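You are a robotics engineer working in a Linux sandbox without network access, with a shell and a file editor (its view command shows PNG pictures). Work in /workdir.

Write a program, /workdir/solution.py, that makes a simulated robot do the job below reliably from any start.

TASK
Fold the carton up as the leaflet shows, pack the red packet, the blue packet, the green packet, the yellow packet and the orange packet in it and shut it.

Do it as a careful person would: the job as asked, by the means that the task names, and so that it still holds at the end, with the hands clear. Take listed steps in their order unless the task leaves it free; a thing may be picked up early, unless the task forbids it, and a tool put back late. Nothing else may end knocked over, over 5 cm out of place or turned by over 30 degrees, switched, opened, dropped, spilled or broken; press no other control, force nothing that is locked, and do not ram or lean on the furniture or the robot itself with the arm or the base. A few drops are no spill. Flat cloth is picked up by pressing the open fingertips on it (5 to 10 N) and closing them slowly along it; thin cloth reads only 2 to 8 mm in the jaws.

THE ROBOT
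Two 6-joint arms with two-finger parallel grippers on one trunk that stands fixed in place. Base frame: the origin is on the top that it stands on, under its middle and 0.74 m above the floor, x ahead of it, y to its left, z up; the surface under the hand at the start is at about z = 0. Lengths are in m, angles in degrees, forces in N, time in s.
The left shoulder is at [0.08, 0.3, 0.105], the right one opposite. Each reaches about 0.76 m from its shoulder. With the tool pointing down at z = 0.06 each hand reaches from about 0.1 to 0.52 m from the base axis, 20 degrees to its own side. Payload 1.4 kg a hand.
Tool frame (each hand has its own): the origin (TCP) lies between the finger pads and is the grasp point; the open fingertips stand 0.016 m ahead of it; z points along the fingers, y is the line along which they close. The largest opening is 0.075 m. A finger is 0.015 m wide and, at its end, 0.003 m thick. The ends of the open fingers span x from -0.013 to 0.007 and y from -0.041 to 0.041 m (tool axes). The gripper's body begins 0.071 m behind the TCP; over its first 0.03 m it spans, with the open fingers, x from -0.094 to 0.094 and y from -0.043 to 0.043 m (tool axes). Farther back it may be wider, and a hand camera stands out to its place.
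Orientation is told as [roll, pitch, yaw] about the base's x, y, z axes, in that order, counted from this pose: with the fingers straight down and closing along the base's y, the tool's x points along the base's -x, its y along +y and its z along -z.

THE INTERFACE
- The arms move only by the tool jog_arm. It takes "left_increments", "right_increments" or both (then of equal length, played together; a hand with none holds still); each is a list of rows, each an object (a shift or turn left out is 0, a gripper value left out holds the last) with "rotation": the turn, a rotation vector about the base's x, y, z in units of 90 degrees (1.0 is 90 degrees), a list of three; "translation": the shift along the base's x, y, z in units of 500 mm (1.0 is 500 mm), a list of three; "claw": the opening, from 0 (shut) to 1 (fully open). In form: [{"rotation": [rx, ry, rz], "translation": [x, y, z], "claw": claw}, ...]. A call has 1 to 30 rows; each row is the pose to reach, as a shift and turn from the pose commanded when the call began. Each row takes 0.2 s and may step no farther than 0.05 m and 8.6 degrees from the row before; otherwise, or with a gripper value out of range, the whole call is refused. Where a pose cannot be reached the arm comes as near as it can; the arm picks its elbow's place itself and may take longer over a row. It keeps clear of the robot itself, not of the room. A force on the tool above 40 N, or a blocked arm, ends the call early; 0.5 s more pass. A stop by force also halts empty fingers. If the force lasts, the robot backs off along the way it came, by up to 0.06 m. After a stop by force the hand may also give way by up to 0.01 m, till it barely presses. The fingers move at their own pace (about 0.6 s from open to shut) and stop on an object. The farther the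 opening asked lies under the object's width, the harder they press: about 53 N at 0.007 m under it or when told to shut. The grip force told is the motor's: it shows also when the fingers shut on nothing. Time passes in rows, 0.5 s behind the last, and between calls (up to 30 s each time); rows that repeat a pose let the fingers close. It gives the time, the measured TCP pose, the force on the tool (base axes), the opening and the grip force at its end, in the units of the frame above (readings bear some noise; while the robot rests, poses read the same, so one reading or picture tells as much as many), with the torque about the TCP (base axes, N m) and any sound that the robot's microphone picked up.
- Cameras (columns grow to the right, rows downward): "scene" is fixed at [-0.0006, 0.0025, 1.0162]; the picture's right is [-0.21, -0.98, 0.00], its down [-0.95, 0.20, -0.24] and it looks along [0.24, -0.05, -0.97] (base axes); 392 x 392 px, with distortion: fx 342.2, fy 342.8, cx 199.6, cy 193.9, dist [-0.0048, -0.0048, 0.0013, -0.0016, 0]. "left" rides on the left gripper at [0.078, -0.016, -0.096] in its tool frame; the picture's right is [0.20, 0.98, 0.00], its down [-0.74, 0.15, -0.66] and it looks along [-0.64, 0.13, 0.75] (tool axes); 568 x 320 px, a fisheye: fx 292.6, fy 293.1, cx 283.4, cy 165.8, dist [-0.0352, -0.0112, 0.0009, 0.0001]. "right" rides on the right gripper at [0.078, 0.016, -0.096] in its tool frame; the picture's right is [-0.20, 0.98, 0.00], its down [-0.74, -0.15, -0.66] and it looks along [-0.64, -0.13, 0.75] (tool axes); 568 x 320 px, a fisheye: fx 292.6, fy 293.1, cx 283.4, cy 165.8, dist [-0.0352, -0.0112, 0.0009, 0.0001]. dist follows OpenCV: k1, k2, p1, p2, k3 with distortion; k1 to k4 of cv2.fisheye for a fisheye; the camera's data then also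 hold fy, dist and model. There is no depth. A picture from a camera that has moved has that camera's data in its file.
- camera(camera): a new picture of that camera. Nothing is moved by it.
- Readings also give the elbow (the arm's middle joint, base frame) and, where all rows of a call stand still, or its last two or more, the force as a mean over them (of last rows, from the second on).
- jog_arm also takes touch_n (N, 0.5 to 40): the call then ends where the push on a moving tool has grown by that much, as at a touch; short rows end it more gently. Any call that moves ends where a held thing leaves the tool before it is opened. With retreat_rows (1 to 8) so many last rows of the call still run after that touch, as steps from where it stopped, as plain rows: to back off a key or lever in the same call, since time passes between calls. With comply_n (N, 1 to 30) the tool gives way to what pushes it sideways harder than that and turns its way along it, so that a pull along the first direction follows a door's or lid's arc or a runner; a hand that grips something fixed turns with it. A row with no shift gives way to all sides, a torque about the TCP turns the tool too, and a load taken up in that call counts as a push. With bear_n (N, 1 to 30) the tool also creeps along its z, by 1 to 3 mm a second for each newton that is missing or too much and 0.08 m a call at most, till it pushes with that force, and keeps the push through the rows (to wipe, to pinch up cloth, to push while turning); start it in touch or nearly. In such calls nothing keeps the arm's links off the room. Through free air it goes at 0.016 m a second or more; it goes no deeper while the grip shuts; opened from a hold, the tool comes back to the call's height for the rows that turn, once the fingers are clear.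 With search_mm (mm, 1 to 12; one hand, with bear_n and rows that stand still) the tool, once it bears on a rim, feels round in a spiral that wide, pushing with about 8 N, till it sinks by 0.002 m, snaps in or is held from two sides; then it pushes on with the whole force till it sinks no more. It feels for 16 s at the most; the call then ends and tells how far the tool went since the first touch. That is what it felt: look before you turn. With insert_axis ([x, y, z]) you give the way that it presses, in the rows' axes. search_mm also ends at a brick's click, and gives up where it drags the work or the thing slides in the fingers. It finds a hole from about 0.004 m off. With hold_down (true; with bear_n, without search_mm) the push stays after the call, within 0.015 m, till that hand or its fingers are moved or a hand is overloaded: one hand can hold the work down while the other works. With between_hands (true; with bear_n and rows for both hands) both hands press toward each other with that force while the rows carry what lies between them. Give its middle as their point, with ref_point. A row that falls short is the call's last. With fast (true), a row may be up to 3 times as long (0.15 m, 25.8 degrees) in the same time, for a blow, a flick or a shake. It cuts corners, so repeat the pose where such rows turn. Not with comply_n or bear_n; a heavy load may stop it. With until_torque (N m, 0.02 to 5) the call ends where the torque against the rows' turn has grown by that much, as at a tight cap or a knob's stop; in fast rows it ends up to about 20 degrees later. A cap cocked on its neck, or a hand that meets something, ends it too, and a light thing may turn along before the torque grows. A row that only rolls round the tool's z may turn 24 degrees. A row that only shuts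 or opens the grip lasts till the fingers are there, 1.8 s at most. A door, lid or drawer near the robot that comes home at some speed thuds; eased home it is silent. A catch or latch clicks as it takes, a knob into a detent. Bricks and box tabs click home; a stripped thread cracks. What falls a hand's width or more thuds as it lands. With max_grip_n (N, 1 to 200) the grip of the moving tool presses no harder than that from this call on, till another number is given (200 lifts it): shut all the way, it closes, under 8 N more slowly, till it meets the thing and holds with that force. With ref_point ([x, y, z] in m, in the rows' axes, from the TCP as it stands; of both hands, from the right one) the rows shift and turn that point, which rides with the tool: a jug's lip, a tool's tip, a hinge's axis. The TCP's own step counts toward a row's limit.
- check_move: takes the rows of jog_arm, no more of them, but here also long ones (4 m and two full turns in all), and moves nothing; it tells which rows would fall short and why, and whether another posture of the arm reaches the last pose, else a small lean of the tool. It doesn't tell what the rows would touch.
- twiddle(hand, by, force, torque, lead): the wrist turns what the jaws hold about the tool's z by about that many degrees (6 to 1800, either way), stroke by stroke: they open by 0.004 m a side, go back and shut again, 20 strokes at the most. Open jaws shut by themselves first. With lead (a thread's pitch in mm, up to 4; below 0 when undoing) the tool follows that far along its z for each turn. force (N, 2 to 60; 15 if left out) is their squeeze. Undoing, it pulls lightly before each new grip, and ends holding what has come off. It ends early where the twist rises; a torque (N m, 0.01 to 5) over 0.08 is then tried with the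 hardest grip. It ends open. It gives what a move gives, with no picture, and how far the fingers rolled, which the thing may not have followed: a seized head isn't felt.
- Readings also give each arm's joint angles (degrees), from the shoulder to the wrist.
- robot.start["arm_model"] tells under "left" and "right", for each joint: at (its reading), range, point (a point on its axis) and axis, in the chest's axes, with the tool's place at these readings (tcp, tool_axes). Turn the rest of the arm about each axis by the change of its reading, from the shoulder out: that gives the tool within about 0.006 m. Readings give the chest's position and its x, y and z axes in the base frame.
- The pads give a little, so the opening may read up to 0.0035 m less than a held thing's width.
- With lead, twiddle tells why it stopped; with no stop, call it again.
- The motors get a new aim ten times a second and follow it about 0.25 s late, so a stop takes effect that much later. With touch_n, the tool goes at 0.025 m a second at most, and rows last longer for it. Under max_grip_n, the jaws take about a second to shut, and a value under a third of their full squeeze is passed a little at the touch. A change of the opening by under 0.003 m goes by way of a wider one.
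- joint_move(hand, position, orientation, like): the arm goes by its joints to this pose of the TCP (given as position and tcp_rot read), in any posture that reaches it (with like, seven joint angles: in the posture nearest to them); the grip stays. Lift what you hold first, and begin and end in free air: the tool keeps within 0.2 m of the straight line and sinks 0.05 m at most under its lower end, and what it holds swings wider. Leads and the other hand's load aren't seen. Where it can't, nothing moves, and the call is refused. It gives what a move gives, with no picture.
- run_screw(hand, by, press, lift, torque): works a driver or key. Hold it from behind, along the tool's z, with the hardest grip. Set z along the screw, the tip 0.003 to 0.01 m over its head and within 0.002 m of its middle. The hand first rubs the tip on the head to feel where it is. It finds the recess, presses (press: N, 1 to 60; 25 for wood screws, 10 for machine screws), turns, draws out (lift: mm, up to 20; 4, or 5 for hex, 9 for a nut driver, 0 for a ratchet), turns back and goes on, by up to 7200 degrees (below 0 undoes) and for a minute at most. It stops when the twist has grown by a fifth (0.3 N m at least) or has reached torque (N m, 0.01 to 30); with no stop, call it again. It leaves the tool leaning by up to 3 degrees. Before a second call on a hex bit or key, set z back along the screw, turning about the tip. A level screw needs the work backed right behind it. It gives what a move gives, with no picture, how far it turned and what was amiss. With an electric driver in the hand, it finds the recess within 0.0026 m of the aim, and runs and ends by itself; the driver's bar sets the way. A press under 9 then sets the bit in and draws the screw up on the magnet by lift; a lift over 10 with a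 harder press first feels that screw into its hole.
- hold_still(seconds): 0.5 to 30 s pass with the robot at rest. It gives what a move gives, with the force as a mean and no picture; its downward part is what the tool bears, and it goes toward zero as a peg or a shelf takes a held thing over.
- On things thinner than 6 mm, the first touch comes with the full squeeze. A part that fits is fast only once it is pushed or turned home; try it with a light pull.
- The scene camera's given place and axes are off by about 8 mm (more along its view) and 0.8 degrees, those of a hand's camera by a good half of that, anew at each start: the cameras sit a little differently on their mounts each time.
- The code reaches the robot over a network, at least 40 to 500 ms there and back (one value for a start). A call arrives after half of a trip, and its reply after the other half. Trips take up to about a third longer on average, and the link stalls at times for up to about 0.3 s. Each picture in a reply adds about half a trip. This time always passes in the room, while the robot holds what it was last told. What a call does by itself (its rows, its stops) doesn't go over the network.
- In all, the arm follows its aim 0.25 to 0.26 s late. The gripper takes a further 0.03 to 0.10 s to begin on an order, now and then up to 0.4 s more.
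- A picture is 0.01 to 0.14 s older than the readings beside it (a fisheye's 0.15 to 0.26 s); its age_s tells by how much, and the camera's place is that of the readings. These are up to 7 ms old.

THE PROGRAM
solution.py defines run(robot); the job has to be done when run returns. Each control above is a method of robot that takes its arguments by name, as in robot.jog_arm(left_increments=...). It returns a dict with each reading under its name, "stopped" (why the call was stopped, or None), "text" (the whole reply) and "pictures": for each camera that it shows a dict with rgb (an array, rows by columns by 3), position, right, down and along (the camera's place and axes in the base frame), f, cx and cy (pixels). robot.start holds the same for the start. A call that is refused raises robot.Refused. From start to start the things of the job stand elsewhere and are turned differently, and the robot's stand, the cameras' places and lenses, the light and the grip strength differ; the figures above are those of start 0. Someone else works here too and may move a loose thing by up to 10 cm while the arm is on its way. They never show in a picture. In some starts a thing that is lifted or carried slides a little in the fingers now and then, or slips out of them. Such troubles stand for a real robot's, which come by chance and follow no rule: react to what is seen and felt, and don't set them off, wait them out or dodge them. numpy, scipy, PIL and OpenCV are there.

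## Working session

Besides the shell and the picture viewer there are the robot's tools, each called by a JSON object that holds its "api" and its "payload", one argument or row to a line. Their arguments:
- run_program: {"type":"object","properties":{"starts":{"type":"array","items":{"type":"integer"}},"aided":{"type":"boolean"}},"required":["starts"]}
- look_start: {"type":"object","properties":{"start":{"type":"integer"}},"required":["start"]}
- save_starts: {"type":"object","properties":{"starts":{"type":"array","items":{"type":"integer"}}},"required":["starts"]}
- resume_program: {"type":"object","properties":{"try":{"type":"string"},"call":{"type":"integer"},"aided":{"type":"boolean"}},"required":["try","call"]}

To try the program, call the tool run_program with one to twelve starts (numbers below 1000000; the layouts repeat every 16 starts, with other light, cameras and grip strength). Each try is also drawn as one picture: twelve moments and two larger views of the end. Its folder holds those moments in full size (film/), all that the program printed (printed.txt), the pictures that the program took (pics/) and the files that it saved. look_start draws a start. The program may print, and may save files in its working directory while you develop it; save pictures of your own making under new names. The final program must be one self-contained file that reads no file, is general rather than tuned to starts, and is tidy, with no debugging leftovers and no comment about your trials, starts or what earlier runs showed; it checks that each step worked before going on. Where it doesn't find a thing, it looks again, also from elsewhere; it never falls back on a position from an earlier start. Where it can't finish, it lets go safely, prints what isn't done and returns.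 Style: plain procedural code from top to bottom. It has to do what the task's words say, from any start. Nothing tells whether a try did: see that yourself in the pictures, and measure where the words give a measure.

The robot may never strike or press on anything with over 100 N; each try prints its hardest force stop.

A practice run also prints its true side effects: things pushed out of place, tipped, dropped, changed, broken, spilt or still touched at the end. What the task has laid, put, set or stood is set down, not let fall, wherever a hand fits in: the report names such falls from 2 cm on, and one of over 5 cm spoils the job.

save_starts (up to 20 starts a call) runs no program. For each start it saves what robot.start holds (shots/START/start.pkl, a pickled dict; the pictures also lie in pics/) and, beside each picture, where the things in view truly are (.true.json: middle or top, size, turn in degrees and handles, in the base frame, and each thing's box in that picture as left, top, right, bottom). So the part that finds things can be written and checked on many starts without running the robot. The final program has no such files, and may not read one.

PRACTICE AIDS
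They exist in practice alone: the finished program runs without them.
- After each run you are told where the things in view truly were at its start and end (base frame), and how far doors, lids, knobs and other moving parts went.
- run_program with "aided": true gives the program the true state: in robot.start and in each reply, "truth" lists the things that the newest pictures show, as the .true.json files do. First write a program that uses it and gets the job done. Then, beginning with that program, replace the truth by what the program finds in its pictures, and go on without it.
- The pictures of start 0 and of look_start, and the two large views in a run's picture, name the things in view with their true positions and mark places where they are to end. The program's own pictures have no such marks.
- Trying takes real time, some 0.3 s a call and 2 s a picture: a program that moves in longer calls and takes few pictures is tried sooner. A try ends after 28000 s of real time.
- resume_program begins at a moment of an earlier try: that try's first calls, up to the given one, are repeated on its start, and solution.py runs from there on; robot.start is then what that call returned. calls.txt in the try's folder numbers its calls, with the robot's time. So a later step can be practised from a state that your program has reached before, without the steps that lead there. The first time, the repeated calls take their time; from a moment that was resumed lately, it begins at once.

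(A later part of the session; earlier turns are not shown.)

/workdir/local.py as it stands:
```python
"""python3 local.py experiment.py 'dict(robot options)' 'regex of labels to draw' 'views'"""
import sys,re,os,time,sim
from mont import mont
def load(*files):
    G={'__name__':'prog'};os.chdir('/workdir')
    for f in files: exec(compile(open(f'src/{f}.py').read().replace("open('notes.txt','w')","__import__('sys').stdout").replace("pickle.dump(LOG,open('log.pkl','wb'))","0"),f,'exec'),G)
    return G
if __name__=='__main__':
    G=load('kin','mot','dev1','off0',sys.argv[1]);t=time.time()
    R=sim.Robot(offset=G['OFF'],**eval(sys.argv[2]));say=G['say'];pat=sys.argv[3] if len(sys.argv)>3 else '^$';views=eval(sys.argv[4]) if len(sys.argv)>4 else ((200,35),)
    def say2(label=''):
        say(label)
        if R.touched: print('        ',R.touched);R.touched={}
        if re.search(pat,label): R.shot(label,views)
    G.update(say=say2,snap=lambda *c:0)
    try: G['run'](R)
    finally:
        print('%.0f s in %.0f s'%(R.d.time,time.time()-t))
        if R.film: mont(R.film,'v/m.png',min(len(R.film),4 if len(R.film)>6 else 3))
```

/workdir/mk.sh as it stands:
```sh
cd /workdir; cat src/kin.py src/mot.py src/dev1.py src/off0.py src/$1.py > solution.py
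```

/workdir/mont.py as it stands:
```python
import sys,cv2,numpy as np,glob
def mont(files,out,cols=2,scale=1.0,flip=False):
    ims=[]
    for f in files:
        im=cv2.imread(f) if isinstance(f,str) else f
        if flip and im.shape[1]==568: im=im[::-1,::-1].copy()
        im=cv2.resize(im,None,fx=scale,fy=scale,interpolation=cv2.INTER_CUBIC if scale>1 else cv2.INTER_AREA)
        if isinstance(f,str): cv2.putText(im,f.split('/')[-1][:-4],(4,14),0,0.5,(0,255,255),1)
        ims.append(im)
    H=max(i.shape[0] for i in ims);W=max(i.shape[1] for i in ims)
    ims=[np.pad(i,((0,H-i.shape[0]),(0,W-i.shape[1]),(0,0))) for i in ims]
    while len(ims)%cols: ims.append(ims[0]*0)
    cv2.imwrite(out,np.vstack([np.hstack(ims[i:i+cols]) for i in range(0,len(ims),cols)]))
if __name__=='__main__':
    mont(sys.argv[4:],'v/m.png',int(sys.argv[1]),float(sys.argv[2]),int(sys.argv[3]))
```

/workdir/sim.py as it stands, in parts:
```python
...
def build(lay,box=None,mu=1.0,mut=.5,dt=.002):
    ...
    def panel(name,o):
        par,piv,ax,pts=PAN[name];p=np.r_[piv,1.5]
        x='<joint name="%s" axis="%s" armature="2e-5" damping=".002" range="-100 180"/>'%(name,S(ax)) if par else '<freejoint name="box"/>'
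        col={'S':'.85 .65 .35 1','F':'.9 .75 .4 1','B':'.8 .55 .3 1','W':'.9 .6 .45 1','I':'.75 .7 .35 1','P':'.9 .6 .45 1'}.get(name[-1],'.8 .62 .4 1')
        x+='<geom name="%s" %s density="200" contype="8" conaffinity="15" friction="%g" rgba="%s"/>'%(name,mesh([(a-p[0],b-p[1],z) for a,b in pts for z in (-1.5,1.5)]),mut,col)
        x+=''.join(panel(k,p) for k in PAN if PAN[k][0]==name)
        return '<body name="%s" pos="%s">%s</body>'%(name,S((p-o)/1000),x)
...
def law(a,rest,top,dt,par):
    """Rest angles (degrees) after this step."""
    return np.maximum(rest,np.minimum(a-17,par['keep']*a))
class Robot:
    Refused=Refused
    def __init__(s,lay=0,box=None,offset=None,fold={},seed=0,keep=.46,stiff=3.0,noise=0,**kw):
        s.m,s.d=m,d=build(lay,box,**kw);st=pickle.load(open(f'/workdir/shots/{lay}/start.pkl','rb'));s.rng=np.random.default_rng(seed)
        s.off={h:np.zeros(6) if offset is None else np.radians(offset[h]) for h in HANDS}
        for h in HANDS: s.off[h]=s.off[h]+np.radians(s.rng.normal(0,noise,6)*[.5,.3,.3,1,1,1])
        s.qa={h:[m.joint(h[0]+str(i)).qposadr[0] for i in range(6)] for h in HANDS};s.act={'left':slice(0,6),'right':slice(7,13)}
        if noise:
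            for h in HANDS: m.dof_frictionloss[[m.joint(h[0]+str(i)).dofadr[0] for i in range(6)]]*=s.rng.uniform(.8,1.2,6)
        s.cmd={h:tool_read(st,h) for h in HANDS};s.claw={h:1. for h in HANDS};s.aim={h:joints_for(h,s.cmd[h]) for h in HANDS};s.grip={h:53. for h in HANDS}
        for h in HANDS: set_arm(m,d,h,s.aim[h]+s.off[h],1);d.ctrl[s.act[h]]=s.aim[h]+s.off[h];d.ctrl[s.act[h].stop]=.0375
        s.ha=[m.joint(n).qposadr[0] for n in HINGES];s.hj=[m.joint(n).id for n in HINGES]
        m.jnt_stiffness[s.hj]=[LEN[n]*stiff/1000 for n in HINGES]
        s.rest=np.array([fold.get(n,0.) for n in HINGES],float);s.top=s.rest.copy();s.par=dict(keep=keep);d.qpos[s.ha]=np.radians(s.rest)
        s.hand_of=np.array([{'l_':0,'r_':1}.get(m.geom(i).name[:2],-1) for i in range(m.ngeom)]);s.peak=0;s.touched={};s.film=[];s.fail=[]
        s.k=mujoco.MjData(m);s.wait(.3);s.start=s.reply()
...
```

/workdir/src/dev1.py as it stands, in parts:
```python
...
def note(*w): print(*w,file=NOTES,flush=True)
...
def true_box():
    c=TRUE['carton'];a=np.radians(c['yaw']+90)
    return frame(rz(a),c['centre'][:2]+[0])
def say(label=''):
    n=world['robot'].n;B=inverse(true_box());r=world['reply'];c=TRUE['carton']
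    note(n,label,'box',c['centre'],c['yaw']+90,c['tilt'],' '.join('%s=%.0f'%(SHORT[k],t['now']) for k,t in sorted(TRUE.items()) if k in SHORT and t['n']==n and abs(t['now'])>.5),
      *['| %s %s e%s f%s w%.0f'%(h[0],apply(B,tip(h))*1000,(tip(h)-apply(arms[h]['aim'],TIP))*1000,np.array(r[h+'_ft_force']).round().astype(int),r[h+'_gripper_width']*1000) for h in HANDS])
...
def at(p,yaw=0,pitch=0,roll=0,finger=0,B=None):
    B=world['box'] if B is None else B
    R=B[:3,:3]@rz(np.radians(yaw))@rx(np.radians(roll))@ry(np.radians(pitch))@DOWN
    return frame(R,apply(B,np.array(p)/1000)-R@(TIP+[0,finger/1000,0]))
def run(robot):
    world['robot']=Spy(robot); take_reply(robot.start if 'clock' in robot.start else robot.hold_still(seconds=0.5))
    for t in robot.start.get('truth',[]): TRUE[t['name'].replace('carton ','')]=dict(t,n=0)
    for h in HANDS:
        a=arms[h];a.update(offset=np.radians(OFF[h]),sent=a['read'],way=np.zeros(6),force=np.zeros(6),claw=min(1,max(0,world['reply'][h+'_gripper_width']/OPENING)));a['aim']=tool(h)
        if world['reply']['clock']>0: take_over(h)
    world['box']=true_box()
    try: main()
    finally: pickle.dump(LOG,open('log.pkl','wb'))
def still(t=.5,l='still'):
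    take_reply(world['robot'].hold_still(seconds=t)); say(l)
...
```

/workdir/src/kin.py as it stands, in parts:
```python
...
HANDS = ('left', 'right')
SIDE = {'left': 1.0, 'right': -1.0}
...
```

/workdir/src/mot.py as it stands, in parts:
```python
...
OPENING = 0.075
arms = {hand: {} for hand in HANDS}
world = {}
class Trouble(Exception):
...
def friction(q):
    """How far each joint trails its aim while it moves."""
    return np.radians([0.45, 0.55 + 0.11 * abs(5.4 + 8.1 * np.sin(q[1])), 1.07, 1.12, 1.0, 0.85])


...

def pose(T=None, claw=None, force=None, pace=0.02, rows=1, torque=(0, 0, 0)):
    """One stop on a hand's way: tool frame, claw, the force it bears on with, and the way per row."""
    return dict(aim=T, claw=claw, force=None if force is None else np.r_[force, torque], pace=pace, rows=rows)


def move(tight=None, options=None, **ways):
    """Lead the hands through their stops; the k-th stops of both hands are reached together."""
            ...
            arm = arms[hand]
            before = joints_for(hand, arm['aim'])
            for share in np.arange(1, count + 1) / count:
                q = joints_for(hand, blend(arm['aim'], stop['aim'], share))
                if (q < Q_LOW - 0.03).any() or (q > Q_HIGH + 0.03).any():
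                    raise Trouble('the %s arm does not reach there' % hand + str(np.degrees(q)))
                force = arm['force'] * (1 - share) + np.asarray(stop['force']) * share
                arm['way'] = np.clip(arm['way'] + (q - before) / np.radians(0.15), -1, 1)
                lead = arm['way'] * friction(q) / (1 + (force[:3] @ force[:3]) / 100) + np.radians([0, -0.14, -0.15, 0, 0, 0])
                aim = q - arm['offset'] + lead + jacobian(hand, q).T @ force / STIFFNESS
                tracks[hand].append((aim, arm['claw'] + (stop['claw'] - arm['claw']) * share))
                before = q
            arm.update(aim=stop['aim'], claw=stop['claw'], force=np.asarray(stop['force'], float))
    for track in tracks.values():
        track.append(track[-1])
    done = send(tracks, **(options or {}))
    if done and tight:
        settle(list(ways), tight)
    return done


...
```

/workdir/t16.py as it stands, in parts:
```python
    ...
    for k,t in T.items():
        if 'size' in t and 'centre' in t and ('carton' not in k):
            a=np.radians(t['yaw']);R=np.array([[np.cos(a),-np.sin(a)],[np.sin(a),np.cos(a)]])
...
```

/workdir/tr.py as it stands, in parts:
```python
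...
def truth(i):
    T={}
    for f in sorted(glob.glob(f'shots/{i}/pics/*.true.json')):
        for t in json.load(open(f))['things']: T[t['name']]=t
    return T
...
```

View /workdir/v/m.png

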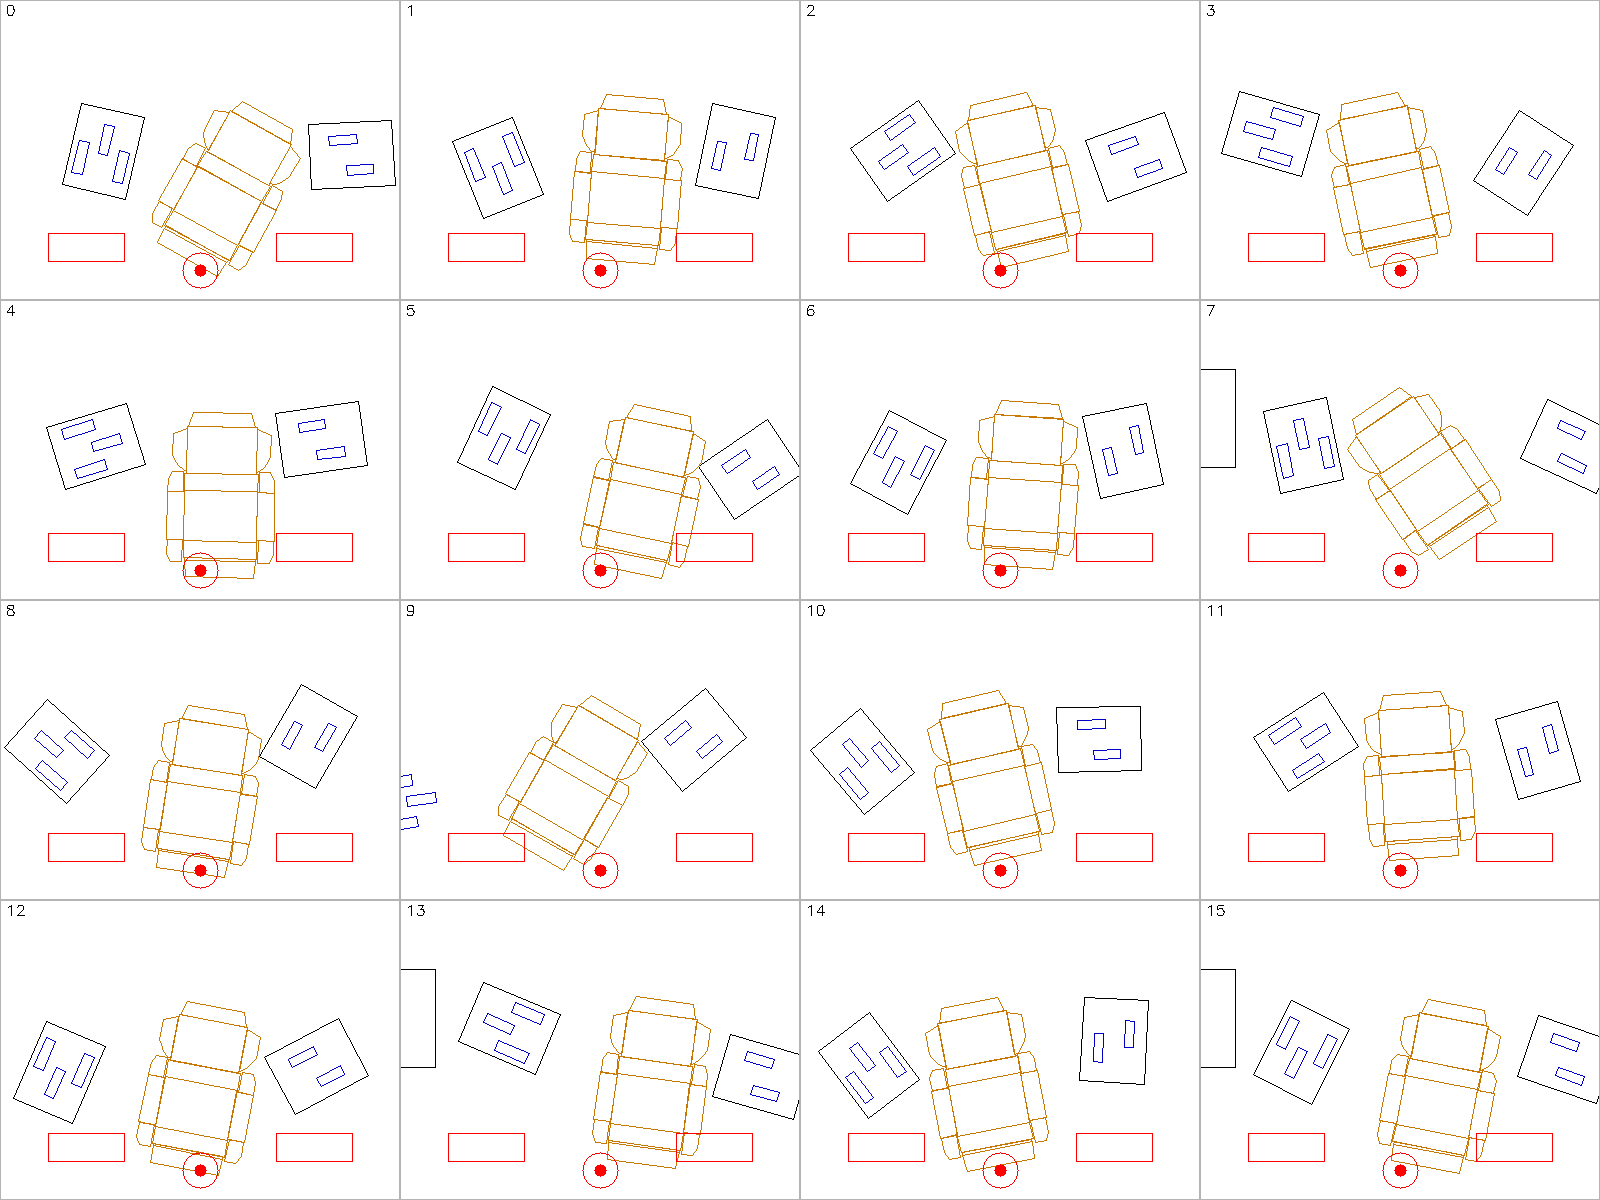

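```bash
cd /workdir; cat tr.py; python3 - <<'E'
from tr import truth
import pickle
for i in range(16):
    T=truth(i);st=pickle.load(open(f'shots/{i}/start.pkl','rb'))
    print(i,[(k,t['centre'],t['size'],t['yaw']) for k,t in T.items() if 'size' in t and t['size'][2]>.15],st['chest position'],[list(st['arm_model'][h].values())[0][0]['point'] if isinstance(list(st['arm_model'][h].values())[0],list) else '' for h in ('left',)])
print(truth(0).keys())
E
cat tr2.py | head -30
```

```text
import json,glob,numpy as np
def truth(i):
    T={}
    for f in sorted(glob.glob(f'shots/{i}/pics/*.true.json')):
        for t in json.load(open(f))['things']: T[t['name']]=t
    return T
if __name__=='__main__':
  names={}
  for i in range(16):
    T=truth(i)
    c=T.get('carton')
    print(i,c and (c['centre'],c['size'],c['yaw']), T.get('carton inside'))
    for n in T:
        if 'packet' in n or 'board' in n: print('    ',n,T[n]['centre'],T[n]['size'],T[n]['yaw'])
        names.setdefault(n,[]).append(i)
  for n in names: print(n,names[n])
from tr import *
import pickle
acc={}
for i in range(16):
    T=truth(i); c=T['carton']; a=np.radians(c['yaw']+90); R=np.array([[np.cos(a),-np.sin(a),0],[np.sin(a),np.cos(a),0],[0,0,1]])
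    o=np.array(c['centre']);o[2]=0
    for n,t in T.items():
        if n.startswith('carton'):
            for k in ('centre','pivot','top'):
                if k in t: acc.setdefault((n,k),[]).append((np.array(t[k])-o)@R)
            if 'handles' in t: acc.setdefault((n,'h'),[]).append((np.array(t['handles'][0])-o)@R)
            if 'axis' in t: acc.setdefault((n,'axis'),[]).append(np.array(t['axis'])@R/1000)
            if 'shut_open' in t: acc.setdefault((n,'so'),[]).append(np.array(t['shut_open'])/1000)
    for n in ('carton leaflet','blue washing tub'):
        if n in T: print(i,T[n])
    d=pickle.load(open(f'shots/{i}/start.pkl','rb'))
    print(i,d['left_position'],d['right_position'],d['chest position'],d['pictures']['scene']['position'],d['pictures']['scene']['f'],d['pictures']['left']['f'],d['pictures']['right']['f'],d['pictures']['left']['rgb'].shape)
for k,v in sorted(acc.items()): print(k,len(v),np.round(np.mean(v,0)*1000,1),np.round(np.std(v,0)*1000,1))Traceback (most recent call last):
  File "<stdin>", line 5, in <module>
IndexError: list index out of range
```

```bash
cd /workdir; sed -i "s/and ('carton' not in k)/and ('carton' not in k or 'leaflet' in k)/" t16.py; python3 t16.py | cut -c1-250;  python3 mont.py 4 1 0 $(for i in 0 1 2 3 4 5 6 7 8 9 10 11 12 13 14 15; do ls shots/$i/pics/*scene.png; done)
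```

```text
1 [[0.503, 0.291], [0.452, -0.126], [0.643, -0.149], [0.694, 0.268]]
2 [[0.488, 0.117], [0.473, -0.303], [0.666, -0.309], [0.681, 0.111]]
8 [[0.555, 0.339], [0.475, -0.074], [0.665, -0.111], [0.745, 0.302]]
9 [[0.491, 0.457], [0.55, 0.041], [0.741, 0.067], [0.682, 0.483]]
10 [[0.443, 0.309], [0.559, -0.094], [0.745, -0.041], [0.629, 0.362]]
11 [[0.533, 0.061], [0.555, -0.359], [0.747, -0.349], [0.725, 0.071]]
12 [[0.503, 0.179], [0.43, -0.235], [0.621, -0.269], [0.694, 0.145]]
14 [[0.468, 0.332], [0.541, -0.082], [0.732, -0.048], [0.659, 0.366]]
{'left order board': {'name': 'left order board', 'centre': [0.314, 0.255, 0.005], 'size': [0.17, 0.22, 0.009], 'yaw': 77.0, 'tilt': 0, 'foot_top_z': [0.0, 0.009], 'box': [66, 159, 129, 231]}}
```

View /workdir/v/m.png

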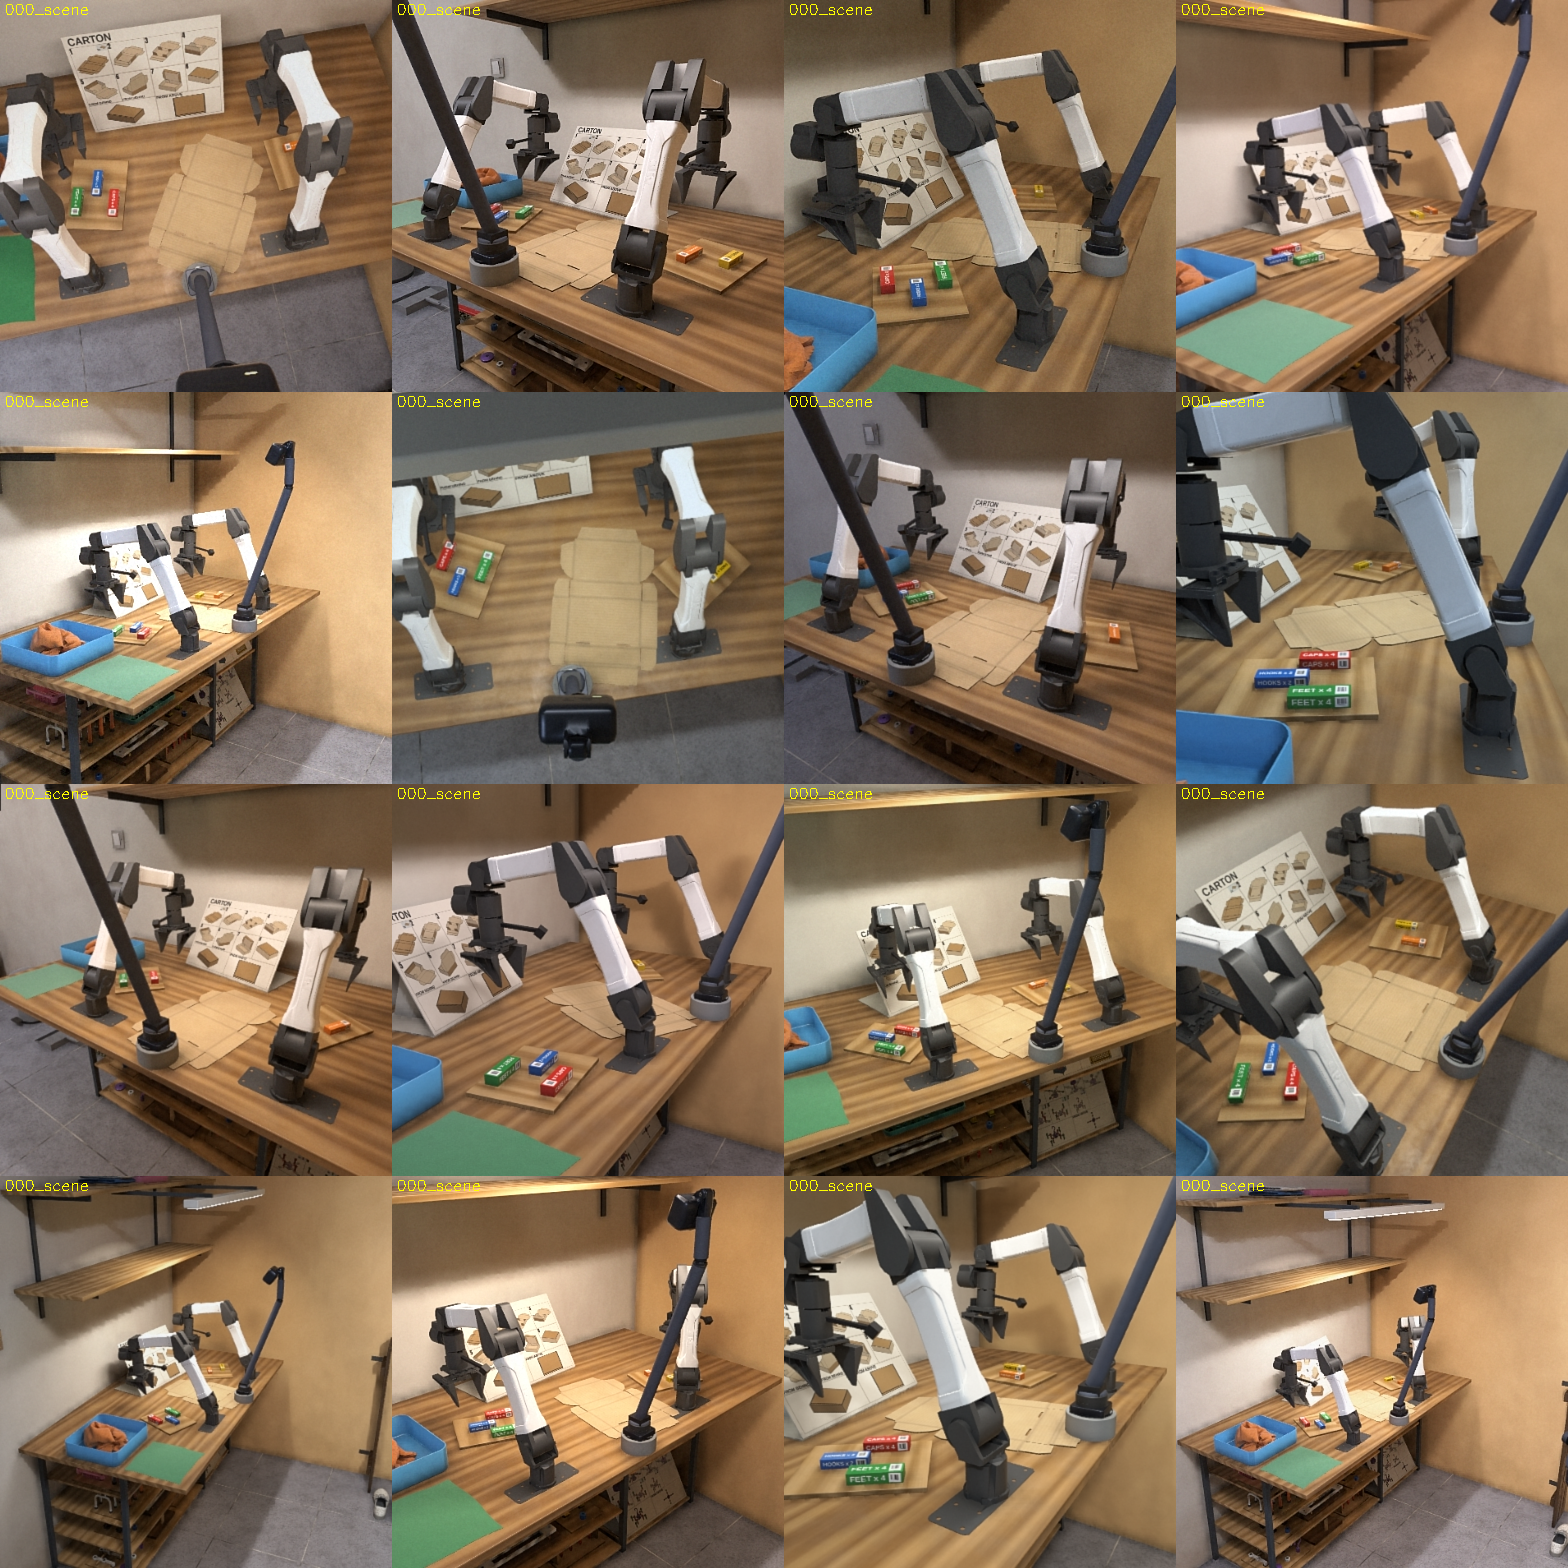

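```bash
cd /workdir; for r in 017 013 015 016; do echo == $r; cut -c1-135 runs/${r}_start0/notes.txt | head -24; done; sed -n '/^def main/,$p' runs/017_start0/solution.py;
```

```text
== 017
3 still box [0.214, -0.042, 0.002] -9.0 0  | l [ -9.6 116.5  44.5] e[ 0.1  0.  -0. ] f[0 0 0] w0 | r [  52.5 -102.6   42.6] e[ 0.1  0. 
4 free box [0.214, -0.042, 0.002] -9.0 0  | l [ -0.4 109.6  12.2] e[-0.3  0.2 -1.2] f[-3  2 -1] w75 | r [ 130.  -170.5   80.9] e[-0.1 -
5 down box [0.214, -0.042, 0.002] -9.0 0  | l [ -3.  112.1   0.4] e[-2.6  3.1 -1. ] f[-1 -5 25] w75 | r [ 130.1 -170.    81.3] e[ 0.1 -
[0.2, 0.04, -0.06]
6 squeezed box [0.215, -0.038, 0.002] -9.0 0  | l [ -3.5 108.6   0. ] e[-2.6  3.7 -1.3] f[-1 -2 26] w68 | r [ 130.6 -174.    82.2] e[ 1
7 roll 2 box [0.215, -0.038, 0.002] -9.0 0 LS=6 | l [ -3.7 105.4   1.4] e[-3.2  1.5 -2.9] f[ 0  5 22] w67 | r [ 130.7 -173.9   82.4] e[
[-0.86, 0.19, -0.04]
8 roll 8 box [0.215, -0.039, 0.002] -9.0 0 LS=15 | l [ -3.8 104.7   5.8] e[-3.3  0.2 -2.4] f[-1  5 23] w67 | r [ 130.7 -172.9   82.6] e
[-0.96, 0.16, -0.03]
9 roll 15 box [0.215, -0.039, 0.002] -9.0 0 LS=26 | l [ -3.4 102.5  10.6] e[-3.1 -1.1 -2.1] f[ 0  5 24] w65 | r [ 131.  -173.2   82.8] 
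[-0.76, 0.19, -0.01]
10 roll 25 box [0.215, -0.039, 0.002] -9.0 0 LS=41 | l [-4.1 98.4 15.5] e[-4.1 -2.9 -3.3] f[ 0  5 23] w62 | r [ 131.1 -173.    83. ] e[
[-0.57, 0.14, 0.01]
11 roll 36 box [0.215, -0.038, 0.002] -9.0 0 LS=18 | l [-4.2 87.2 14.6] e[ -5.4  -9.3 -10.5] f[-2  2 21] w44 | r [ 131.4 -174.    83.2]
[-0.1, 0.25, 0.0]
== 013
3 still box [0.214, -0.042, 0.002] -9.0 0  | l [ -9.7 116.4  44.5] e[0. 0. 0.] f[0 0 0] w0 | r [  52.5 -102.6   42.6] e[ 0.1  0.  -0. ]
   ! 4 jog_arm right hand out of reach, approached as far as the arm can: row 7 (row 7: the arm would meet the robot's body; short by 0
== 015
3 still box [0.214, -0.042, 0.002] -9.0 0  | l [ -9.6 116.5  44.5] e[ 0.1  0.  -0. ] f[0 0 0] w0 | r [  52.5 -102.6   42.6] e[ 0.1  0. 
4 free box [0.214, -0.042, 0.002] -9.0 0  | l [ -0.4 109.6  12.2] e[-0.3  0.2 -1.2] f[-3  2 -1] w75 | r [ 130.  -170.5   80.9] e[-0.1 -
5 down box [0.214, -0.042, 0.002] -9.0 0  | l [ -0.6 109.5   2.9] e[-0.6  0.1  1.6] f[ 0 -3 15] w75 | r [ 130.1 -170.    81.3] e[ 0.1 -
6 squeezed box [0.214, -0.04, 0.002] -9.0 0  | l [ -0.2 108.4   2.7] e[-0.4  1.   1.3] f[ 0  0 14] w64 | r [ 131.2 -172.    82.2] e[ 0.
8 roll 5 box [0.215, -0.038, 0.002] -9.0 0  | l [ -1.6 101.9   6.4] e[-1.6 -2.1  0.2] f[-2  4  8] w49 | r [ 130.7 -174.    82.5] e[ 1.1
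9 roll 15 box [0.215, -0.032, 0.002] -10.0 0  | l [-2.2 90.5  7.9] e[-2.2 -6.4 -4.8] f[-1  2  4] w24 | r [ 134.9 -177.7   82.7] e[ 1.2 
10 roll 25 box [0.216, -0.027, 0.002] -10.0 0  | l [-1.9 81.6  5.5] e[ -2.1  -8.  -13.4] f[-2  6  1] w0 | r [ 135.1 -182.8   83.1] e[ 1
11 roll 36 box [0.216, -0.031, 0.002] -10.0 0  | l [-1.5 80.7  6. ] e[ -1.3  -9.3 -19.1] f[-1  6  1] w0 | r [ 134.5 -178.8   83.3] e[ 1
== 016
3 still box [0.214, -0.042, 0.002] -9.0 0  | l [ -9.7 116.4  44.5] e[ 0.  -0.1 -0. ] f[0 0 0] w0 | r [  52.5 -102.6   42.6] e[0. 0. 0.]
4 free box [0.214, -0.042, 0.002] -9.0 0  | l [ -1.9 110.1  12.1] e[-1.7  0.9 -1.3] f[-4  2 -1] w75 | r [ 130.  -170.5   80.9] e[-0.1 -
5 down box [0.214, -0.042, 0.002] -9.0 0  | l [ -0.9 110.3   2.4] e[-0.7  0.9  1. ] f[ 0 -4 19] w75 | r [ 130.1 -170.    81.3] e[ 0.1 -
[0.5, 0.04, -0.04]
6 squeezed box [0.214, -0.039, 0.002] -9.0 0  | l [ -0.4 108.    2.1] e[-0.7  1.6  0.7] f[-1 -1 20] w67 | r [ 131.4 -172.8   82.2] e[ 1
8 still box [0.214, -0.039, 0.002] -9.0 0  | l [ -0.5 108.1   2.1] e[-0.7  1.7  0.7] f[-2 -2 20] w67 | r [ 131.6 -172.8   82.5] e[ 1.2 
9 roll 2 box [0.214, -0.039, 0.002] -9.0 0 LS=8 | l [ -1.6 108.9   5.7] e[-1.5  3.6  1.4] f[-1  3 17] w62 | r [ 131.7 -173.2   82.9] e[
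[-0.57, 0.12, 0.02]
10 roll 8 box [0.214, -0.039, 0.002] -9.0 0 LS=15 | l [ -2.  111.2   8.3] e[-1.5  6.3  0. ] f[ 0  4 13] w55 | r [ 131.9 -173.1   83. ] 
[-0.5, 0.17, -0.04]
11 roll 15 box [0.214, -0.038, 0.002] -9.0 0  | l [ -1.5 108.9   9.1] e[-1.2  5.9 -3.6] f[-1  2 11] w33 | r [ 132.  -174.    83.2] e[ 1
[-0.18, 0.04, -0.07]
def main():
    still(); world['box']=true_box()
    A=lambda z,roll=-2.5,y=72: at((0,y,z),0,-10,roll,-37.5)
    assert move(right=[pose(at((130,-170,80),70,-15))],left=[pose(A(15),1)]); say('free')
    def P(T,n,m,**k):
        f=np.array([0,0,-n])-world['box'][:3,1]*3*(m>0); return pose(T,force=f,torque=np.cross(T[:3,1]*-.034,f)+world['box'][:3,0]*m,**k)
    assert move(left=[pose(A(3),rows=4),P(A(3),18,0,rows=4)]); say('down'); note(world['reply']['left_torque'])
    assert move(left=[pose(claw=0),pose(rows=3)],options=dict(max_grip_n=10)); say('squeezed')
    for r in (2,8,15,25,36):
        assert move(left=P(A(3,r,71),24,min(.15,.012*(r+3)),rows=2)); say('roll %d'%r); note(world['reply']['left_torque'])
        assert world['reply']['left_gripper_width']>.04
    snap('left','right')
    a0=TRUE['left side']['now']
    assert a0>35
    move(left=[pose(A(4,30,70),1,rows=3),pose(A(8,20,78)),pose(A(20,-10,80))],options=dict(max_grip_n=200)); say('off')
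    a0=62; c,s=np.cos(np.radians(a0)),np.sin(np.radians(a0))
    G=at((0,96.5+20*c,1.5+20*s),0,-10,a0-90)
    assert move(left=[pose(at((0,110,24),0,-10,a0-90),.9),pose(G,0.2,rows=6)]); say('around')
    assert move(left=[pose(G,0,rows=2),pose(rows=2)]); say('grasp'); snap('right')
    assert move(left=[pose(about(G,(0,96.5,1.5),(1,0,0),b-a0)) for b in (75,90)]); say('twist 90'); note(world['reply']['left_torque'])
    G=about(G,(0,96.5,1.5),(1,0,0),90-a0)
    move(left=pose(claw=1,rows=4)); say('open'); still(3); still(20)
    move(left=pose(claw=0,rows=4)); say('shut')
    for a in (105,120):
        ok=move(left=[pose(about(G,(0,96.5,1.5),(1,0,0),a-90))]); say('twist %d'%a); note(world['reply']['left_torque'])
        move(left=pose(claw=.6,rows=4)); say('open'); still(3)
        if not ok or a==120: break
        move(left=pose(claw=0,rows=4)); say('shut')
    still(30); still(30)
    snap('left','right')
```

```bash
cd /workdir; python3 - <<'E'
s=open('sim.py').read()
s=s.replace("    return np.maximum(rest,np.minimum(a-17,par['keep']*a))","    k=par['keep'];return np.clip(rest,np.minimum(a-14,k*(a-14)),np.maximum(a+14,k*(a+14)))")
s=s.replace('keep=.46,stiff=3.0','keep=.64,stiff=2.2').replace('range="-100 180"','range="-100 161"')
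open('sim.py','w').write(s)
s=open('src/dev1.py').read()
s+='''def M(hand,p,yaw=0,pitch=0,roll=0,finger=0):
    s=SIDE[hand]; return at((p[0],s*p[1],p[2]),s*yaw,pitch,s*roll,s*finger)
def V(hand,x,y,z): return world['box'][:3,:3]@(x,SIDE[hand]*y,z)
def other(hand): return 'left' if hand=='right' else 'right'
def cs(a): return np.cos(np.radians(a)),np.sin(np.radians(a))
def go(label='',**k):
    ok=move(**k); say(label)
    if not ok: raise Trouble('stopped at '+label)
'''
s=s.replace("    try: main()\n","    try: main()\n    except Trouble as e: note('TROUBLE',e)\n")
open('src/dev1.py','w').write(s)
E
cat > src/e8.py <<'E'
def hold(hand,x=0,y=45,n=13,**k):
    H=lambda z: M(hand,(x,y,z),0,-10,-25)
    return [pose(H(70),0),pose(H(16)),pose(H(5),rows=4),pose(force=(0,0,-n),rows=4)]
def wall(hand,x=0,hinge=96.5,length=45,goal=143):
    o=other(hand)
    E=lambda y,z,roll: M(hand,(x,y,z),0,-10,roll,37.5)
    go('above',**{hand:[pose(E(hinge+length+6,70,-15),1),pose(E(hinge+length+6,14,-8))],o:hold(o,x)[:2]})
    go('down',**{hand:[pose(E(hinge+length+5,0,-8),rows=4),pose(force=(0,0,-3))],o:hold(o,x)[2:]})
    go('push',**{hand:[pose(E(hinge+length,0,-8),force=V(hand,0,-14,-2),rows=5)]})
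    def arc(a):
        c,s=cs(a); r=np.interp(a,(30,60,90),(length,length-13,length-10)); P=np.interp(a,(0,30,60),(12,10,0)); Q=np.interp(a,(0,20,90,140),(0,2,6,10))
        return pose(E(hinge+r*c+1.5*s,1.5+r*s-1.5*c,np.interp(a,(0,35,100,140),(-8,-30,-30,-20))),force=V(hand,0,-P*c-Q*s,-P*s+Q*c))
    for aa in ((5,10),(18,25),(35,45),(55,65,75),range(85,goal+1,10)):
        go('arc %d'%aa[-1],**{hand:[arc(a) for a in aa]})
    go('off',**{hand:[pose(E(hinge-22,34,-20),rows=4),pose(E(hinge-10,60,-20))]})
def main():
    still(); world['box']=true_box()
    wall('left'); go('up',right=hold('right')[0]); world['box']=true_box(); wall('right')
E
python3 local.py e8 'dict(box=(.214,-.042,-9))' 'push|arc|off' '((180,20),)' | cut -c1-200
```

```text
3 still box [0.214, -0.042, 0.001] -9 0  | l [128.1 364.   98.7] e[-0. -0. -0.] f[0 0 0] w75 | r [ 220.6 -218.9  106.8] e[-0. -0. -0.] f[0 0 0] w75
4 above box [0.214, -0.042, 0.001] -9 0  | l [ -3.  113.   16.9] e[-2.5  3.  -2.3] f[1 3 5] w75 | r [ -2.8 -49.5  13.7] e[-3.5 -4.  -2.3] f[-1 -7  7] w0
5 down box [0.214, -0.042, 0.001] -9 0  | l [ -3.2 112.5   6.1] e[-2.7  3.6  0.9] f[ 2  2 11] w75 | r [ -2.9 -49.7   4.7] e[-3.6 -4.2 -0.3] f[-3 -4 19] w0
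         {'l_tip:table': 15, 'r_tip:base': 14}
6 push box [0.214, -0.042, 0.001] -9 0  | l [ -2.3 103.9   7.2] e[-2.3 -0.1  2. ] f[-4 23  1] w75 | r [ -2.9 -49.9   4.6] e[-3.6 -4.4 -0.4] f[-2 -4 19] w0
         {'l_tip:table': 15, 'r_tip:base': 29, 'l_tip:LS': 14}
7 arc 10 box [0.214, -0.043, 0.001] -9 0 LS=2 | l [ -2.3 105.6  11.3] e[-2.1  0.2 -5.8] f[ 9 -1 -1] w75 | r [ -3.  -48.8   4.7] e[-3.6 -4.3 -0.3] f[-2 -4 19] w0
         {'l_tip:table': 3, 'l_tip:LS': 12, 'r_tip:base': 20}
8 arc 25 box [0.214, -0.043, 0.001] -9 0 LS=14 | l [ -2.2 106.4  26.1] e[-1.7  2.1 -8.1] f[10 -2  0] w75 | r [ -3.1 -48.8   4.7] e[-3.6 -4.3 -0.3] f[-2 -4 19] w0
         {'l_tip:LS': 10, 'r_tip:base': 18}
9 arc 45 box [0.214, -0.043, 0.001] -9 0 LS=17 | l [ -1.9 106.8  30.7] e[  0.4  13.6 -15.7] f[ 4  8 -4] w75 | r [ -3.1 -48.8   4.7] e[-3.6 -4.2 -0.3] f[-2 -4 19] w0
         {'l_tip:LS': 8, 'r_tip:base': 18}
10 arc 75 box [0.214, -0.043, 0.001] -9 0 LS=26 | l [ -1.7 103.4  35.9] e[  2.9  28.2 -16.4] f[ 0 18 -4] w75 | r [ -3.1 -48.7   4.7] e[-3.6 -4.2 -0.3] f[-2 -4 18] w0
         {'l_tip:LS': 12, 'r_tip:base': 18}
11 arc 135 box [0.214, -0.043, 0.001] -9 0 LS=3 | l [ -3.2 103.9   8.3] e[  7.2  64.8 -32.6] f[ 0 26 -3] w75 | r [ -3.2 -48.8   4.6] e[-3.7 -4.3 -0.4] f[-2 -4 19] w0
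         {'l_tip:LS': 17, 'r_tip:base': 23}
12 off box [0.214, -0.043, 0.001] -9 0 LS=23 | l [-5.5 61.6 65.7] e[-3.8 10.1 -7.1] f[ 1 -2 -9] w75 | r [ -3.2 -48.7   4.7] e[-3.8 -4.2 -0.3] f[-2 -4 19] w0
         {'l_tip:LS': 14, 'r_tip:base': 23}
13 up box [0.208, -0.051, 0.001] -8 0 LS=23 | l [ 0.4 70.4 65.9] e[-3.8 10.  -6.9] f[ 1 -2 -9] w75 | r [  5.2 -42.8  61.7] e[ 0.2 -7.7 -8.3] f[  6   1 -10] w0
         {'r_tip:base': 17}
14 above box [0.208, -0.051, 0.001] -8 0 LS=23 | l [-3.7 49.5 11.7] e[-3.   4.9 -4.3] f[2 2 6] w0 | r [  -2.2 -112.8   18.6] e[-2.5 -2.1 -0.6] f[-1 -7  6] w75
15 down box [0.208, -0.051, 0.001] -8 0 LS=23 | l [-3.9 49.6  4.6] e[-3.2  5.1 -0.4] f[ 0  1 18] w0 | r [  -2.4 -112.2    6.4] e[-2.7 -2.5  1.2] f[-2 -7 12] w75
         {'l_tip:base': 14, 'r_tip:table': 13}
16 push box [0.208, -0.051, 0.001] -8 0 LS=23 | l [-3.9 49.7  4.6] e[-3.2  5.2 -0.4] f[ 0  1 18] w0 | r [  -1.4 -104.3    7.3] e[-1.3  0.2  2.1] f[-10 -25   2] w75
         {'r_tip:table': 15, 'l_tip:base': 21, 'r_tip:RS': 11}
17 arc 10 box [0.208, -0.051, 0.001] -8 0 LS=23 RS=6 | l [-3.9 49.7  4.6] e[-3.3  5.2 -0.4] f[ 0  1 18] w0 | r [  -1.1 -104.8   14.4] e[-1.1  0.1 -2.7] f[7 1 0] w75
         {'r_tip:table': 6, 'l_tip:base': 19, 'r_tip:RS': 12}
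18 arc 25 box [0.208, -0.051, 0.001] -8 0 LS=23 RS=18 | l [-4.  49.7  4.6] e[-3.3  5.2 -0.4] f[ 0  1 18] w0 | r [  -0.9 -104.9   29.9] e[-1.1 -1.1 -4.3] f[9 1 2] w75
         {'l_tip:base': 19, 'r_tip:RS': 10}
19 arc 45 box [0.208, -0.051, 0.001] -8 0 LS=23 RS=22 | l [-4.  49.6  4.6] e[-3.3  5.1 -0.4] f[ 0  1 18] w0 | r [  -0.8 -104.9   34.5] e[ -2.5 -12.3 -11.9] f[  6 -11  -5] w75
         {'l_tip:base': 18, 'r_tip:RS': 9}
20 arc 75 box [0.208, -0.05, 0.001] -8 0 LS=23 RS=30 | l [-3.9 48.6  4.6] e[-3.4  5.1 -0.4] f[ 0  1 18] w0 | r [  -0.9 -101.7   39.6] e[ -4.7 -26.2 -12.6] f[ -9 -22  -2] w75
         {'l_tip:base': 20, 'r_tip:RS': 14}
21 arc 135 box [0.207, -0.05, 0.001] -9 0 LS=23 RS=6 | l [-4.2 49.2  4.5] e[-3.7  5.7 -0.5] f[ 1  2 18] w0 | r [  -0.9 -103.2   10.7] e[-12.8 -63.3 -30.2] f[ -4 -26  -3] w75
         {'l_tip:base': 24, 'r_tip:RS': 18}
22 off box [0.207, -0.049, 0.001] -9 0 LS=23 RS=25 | l [-4.1 48.1  4.5] e[-3.8  5.6 -0.5] f[ 1  2 18] w0 | r [ -3.6 -62.1  65.5] e[-7.2 -8.  -7.3] f[ 1  5 -9] w75
         {'l_tip:base': 23, 'r_tip:RS': 14}
38 s in 8 s
```

```bash
cd /workdir; nproc; free -g | head -2; python3 - <<'E'
s=open('src/mot.py').read()
s=s.replace("pace=0.02, rows=1, torque=(0, 0, 0)):","pace=0.02, rows=1, torque=(0, 0, 0), lead=None):")
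s=s.replace("pace=pace, rows=rows)","pace=pace, rows=rows,\n                lead=1.0 if lead is None and T is not None else lead)")
s=s.replace("lead = arm['way'] * friction(q) / (1 + (force[:3] @ force[:3]) / 100) +","lead = arm['way'] * friction(q) * (arm['lead'] * (1 - share) + stop['lead'] * share) +")
s=s.replace("arm.update(aim=stop['aim'], claw=stop['claw'],","arm.update(aim=stop['aim'], claw=stop['claw'], lead=stop['lead'],")
s=s.replace("arms = {hand: {} for hand in HANDS}","arms = {hand: {'lead': 1.0} for hand in HANDS}")
open('src/mot.py','w').write(s)
s=open('src/e8.py').read()
s=s.replace("pose(force=(0,0,-n),rows=4)","pose(force=(0,0,-n),rows=4,lead=0)").replace("pose(force=(0,0,-3))","pose(force=(0,0,-5),lead=0)")
open('src/e8.py','w').write(s)
E
python3 local.py e8 'dict(box=(.214,-.042,-9))' 'push|arc|off' '((180,20),)' | cut -c1-200 | head -22
```

```text
2
               total        used        free      shared  buff/cache   available
Mem:               3           0           3           0           0           3
3 still box [0.214, -0.042, 0.001] -9 0  | l [128.1 364.   98.7] e[-0. -0. -0.] f[0 0 0] w75 | r [ 220.6 -218.9  106.8] e[-0. -0. -0.] f[0 0 0] w75
4 above box [0.214, -0.042, 0.001] -9 0  | l [ -3.  113.   16.9] e[-2.5  3.  -2.3] f[1 3 5] w75 | r [ -2.8 -49.5  13.7] e[-3.5 -4.  -2.3] f[-1 -7  7] w0
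5 down box [0.214, -0.042, 0.001] -9 0  | l [ -3.2 112.5   6.2] e[-2.7  3.6  1. ] f[0 0 6] w75 | r [ -2.9 -49.7   4.7] e[-3.6 -4.2 -0.3] f[-3 -3 16] w0
         {'l_tip:table': 15, 'r_tip:base': 12}
6 push box [0.214, -0.042, 0.001] -9 0  | l [ -2.6 103.9   6.8] e[-2.7 -0.1  1.5] f[-5 26  2] w75 | r [ -2.9 -49.9   4.7] e[-3.6 -4.4 -0.3] f[-3 -3 16] w0
         {'l_tip:table': 12, 'r_tip:base': 25, 'l_tip:LS': 10}
7 arc 10 box [0.214, -0.043, 0.001] -9 0 LS=2 | l [ -2.8 105.6  12.2] e[-2.6  0.3 -4.9] f[ 9 -1 -1] w75 | r [ -3.1 -48.9   4.7] e[-3.7 -4.4 -0.3] f[-3 -3 16] w0
         {'l_tip:table': 6, 'l_tip:LS': 10, 'r_tip:base': 18}
8 arc 25 box [0.214, -0.043, 0.001] -9 0 LS=14 | l [ -2.7 106.5  26.9] e[-2.2  2.3 -7.4] f[10 -2  0] w75 | r [ -3.1 -48.9   4.7] e[-3.7 -4.4 -0.3] f[-3 -3 16] w0
         {'l_tip:LS': 10, 'r_tip:base': 17}
9 arc 45 box [0.214, -0.043, 0.001] -9 0 LS=17 | l [ -2.1 106.9  30.9] e[  0.2  13.7 -15.5] f[-1 13 -6] w75 | r [ -3.1 -48.9   4.7] e[-3.7 -4.4 -0.3] f[-3 -3 16] w0
         {'l_tip:LS': 8, 'r_tip:base': 16}
10 arc 75 box [0.214, -0.043, 0.001] -9 0 LS=30 | l [ -1.8 101.8  39.3] e[  2.5  26.6 -12.9] f[-3 19 -2] w75 | r [ -3.1 -48.9   4.7] e[-3.7 -4.4 -0.3] f[-3 -3 16] w0
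         {'l_tip:LS': 12, 'r_tip:base': 17}
11 arc 135 box [0.214, -0.043, 0.001] -9 0 LS=3 | l [ -3.2 103.8   8. ] e[  7.1  64.6 -32.9] f[ 0 26 -2] w75 | r [ -3.3 -49.1   4.6] e[-3.9 -4.5 -0.4] f[-3 -3 16] w0
         {'l_tip:LS': 18, 'r_tip:base': 23}
12 off box [0.213, -0.043, 0.001] -9 0 LS=24 | l [-4.7 61.7 65.6] e[-4.  10.  -7.2] f[ 1 -2 -9] w75 | r [ -2.3 -48.9   4.7] e[-3.9 -4.4 -0.3] f[-3 -3 16] w0
         {'l_tip:LS': 14, 'r_tip:base': 22}
13 up box [0.207, -0.052, 0.001] -8 0 LS=24 | l [ 1.1 71.3 65.8] e[-4.   9.9 -7. ] f[ 1 -2 -9] w75 | r [  5.4 -41.4  61.8] e[-0.4 -7.3 -8.2] f[  6   1 -10] w0
         {'r_tip:base': 16}
14 above box [0.207, -0.052, 0.001] -8 0 LS=24 | l [-3.7 49.5 11.7] e[-3.   5.  -4.3] f[2 2 6] w0 | r [  -2.2 -112.7   18.6] e[-2.5 -2.1 -0.6] f[-1 -7  6] w75
15 down box [0.207, -0.052, 0.001] -8 0 LS=24 | l [-3.9 49.6  4.7] e[-3.2  5.1 -0.3] f[ 0  0 15] w0 | r [  -2.4 -112.2    6.4] e[-2.8 -2.5  1.2] f[-3 -3  6] w75
```

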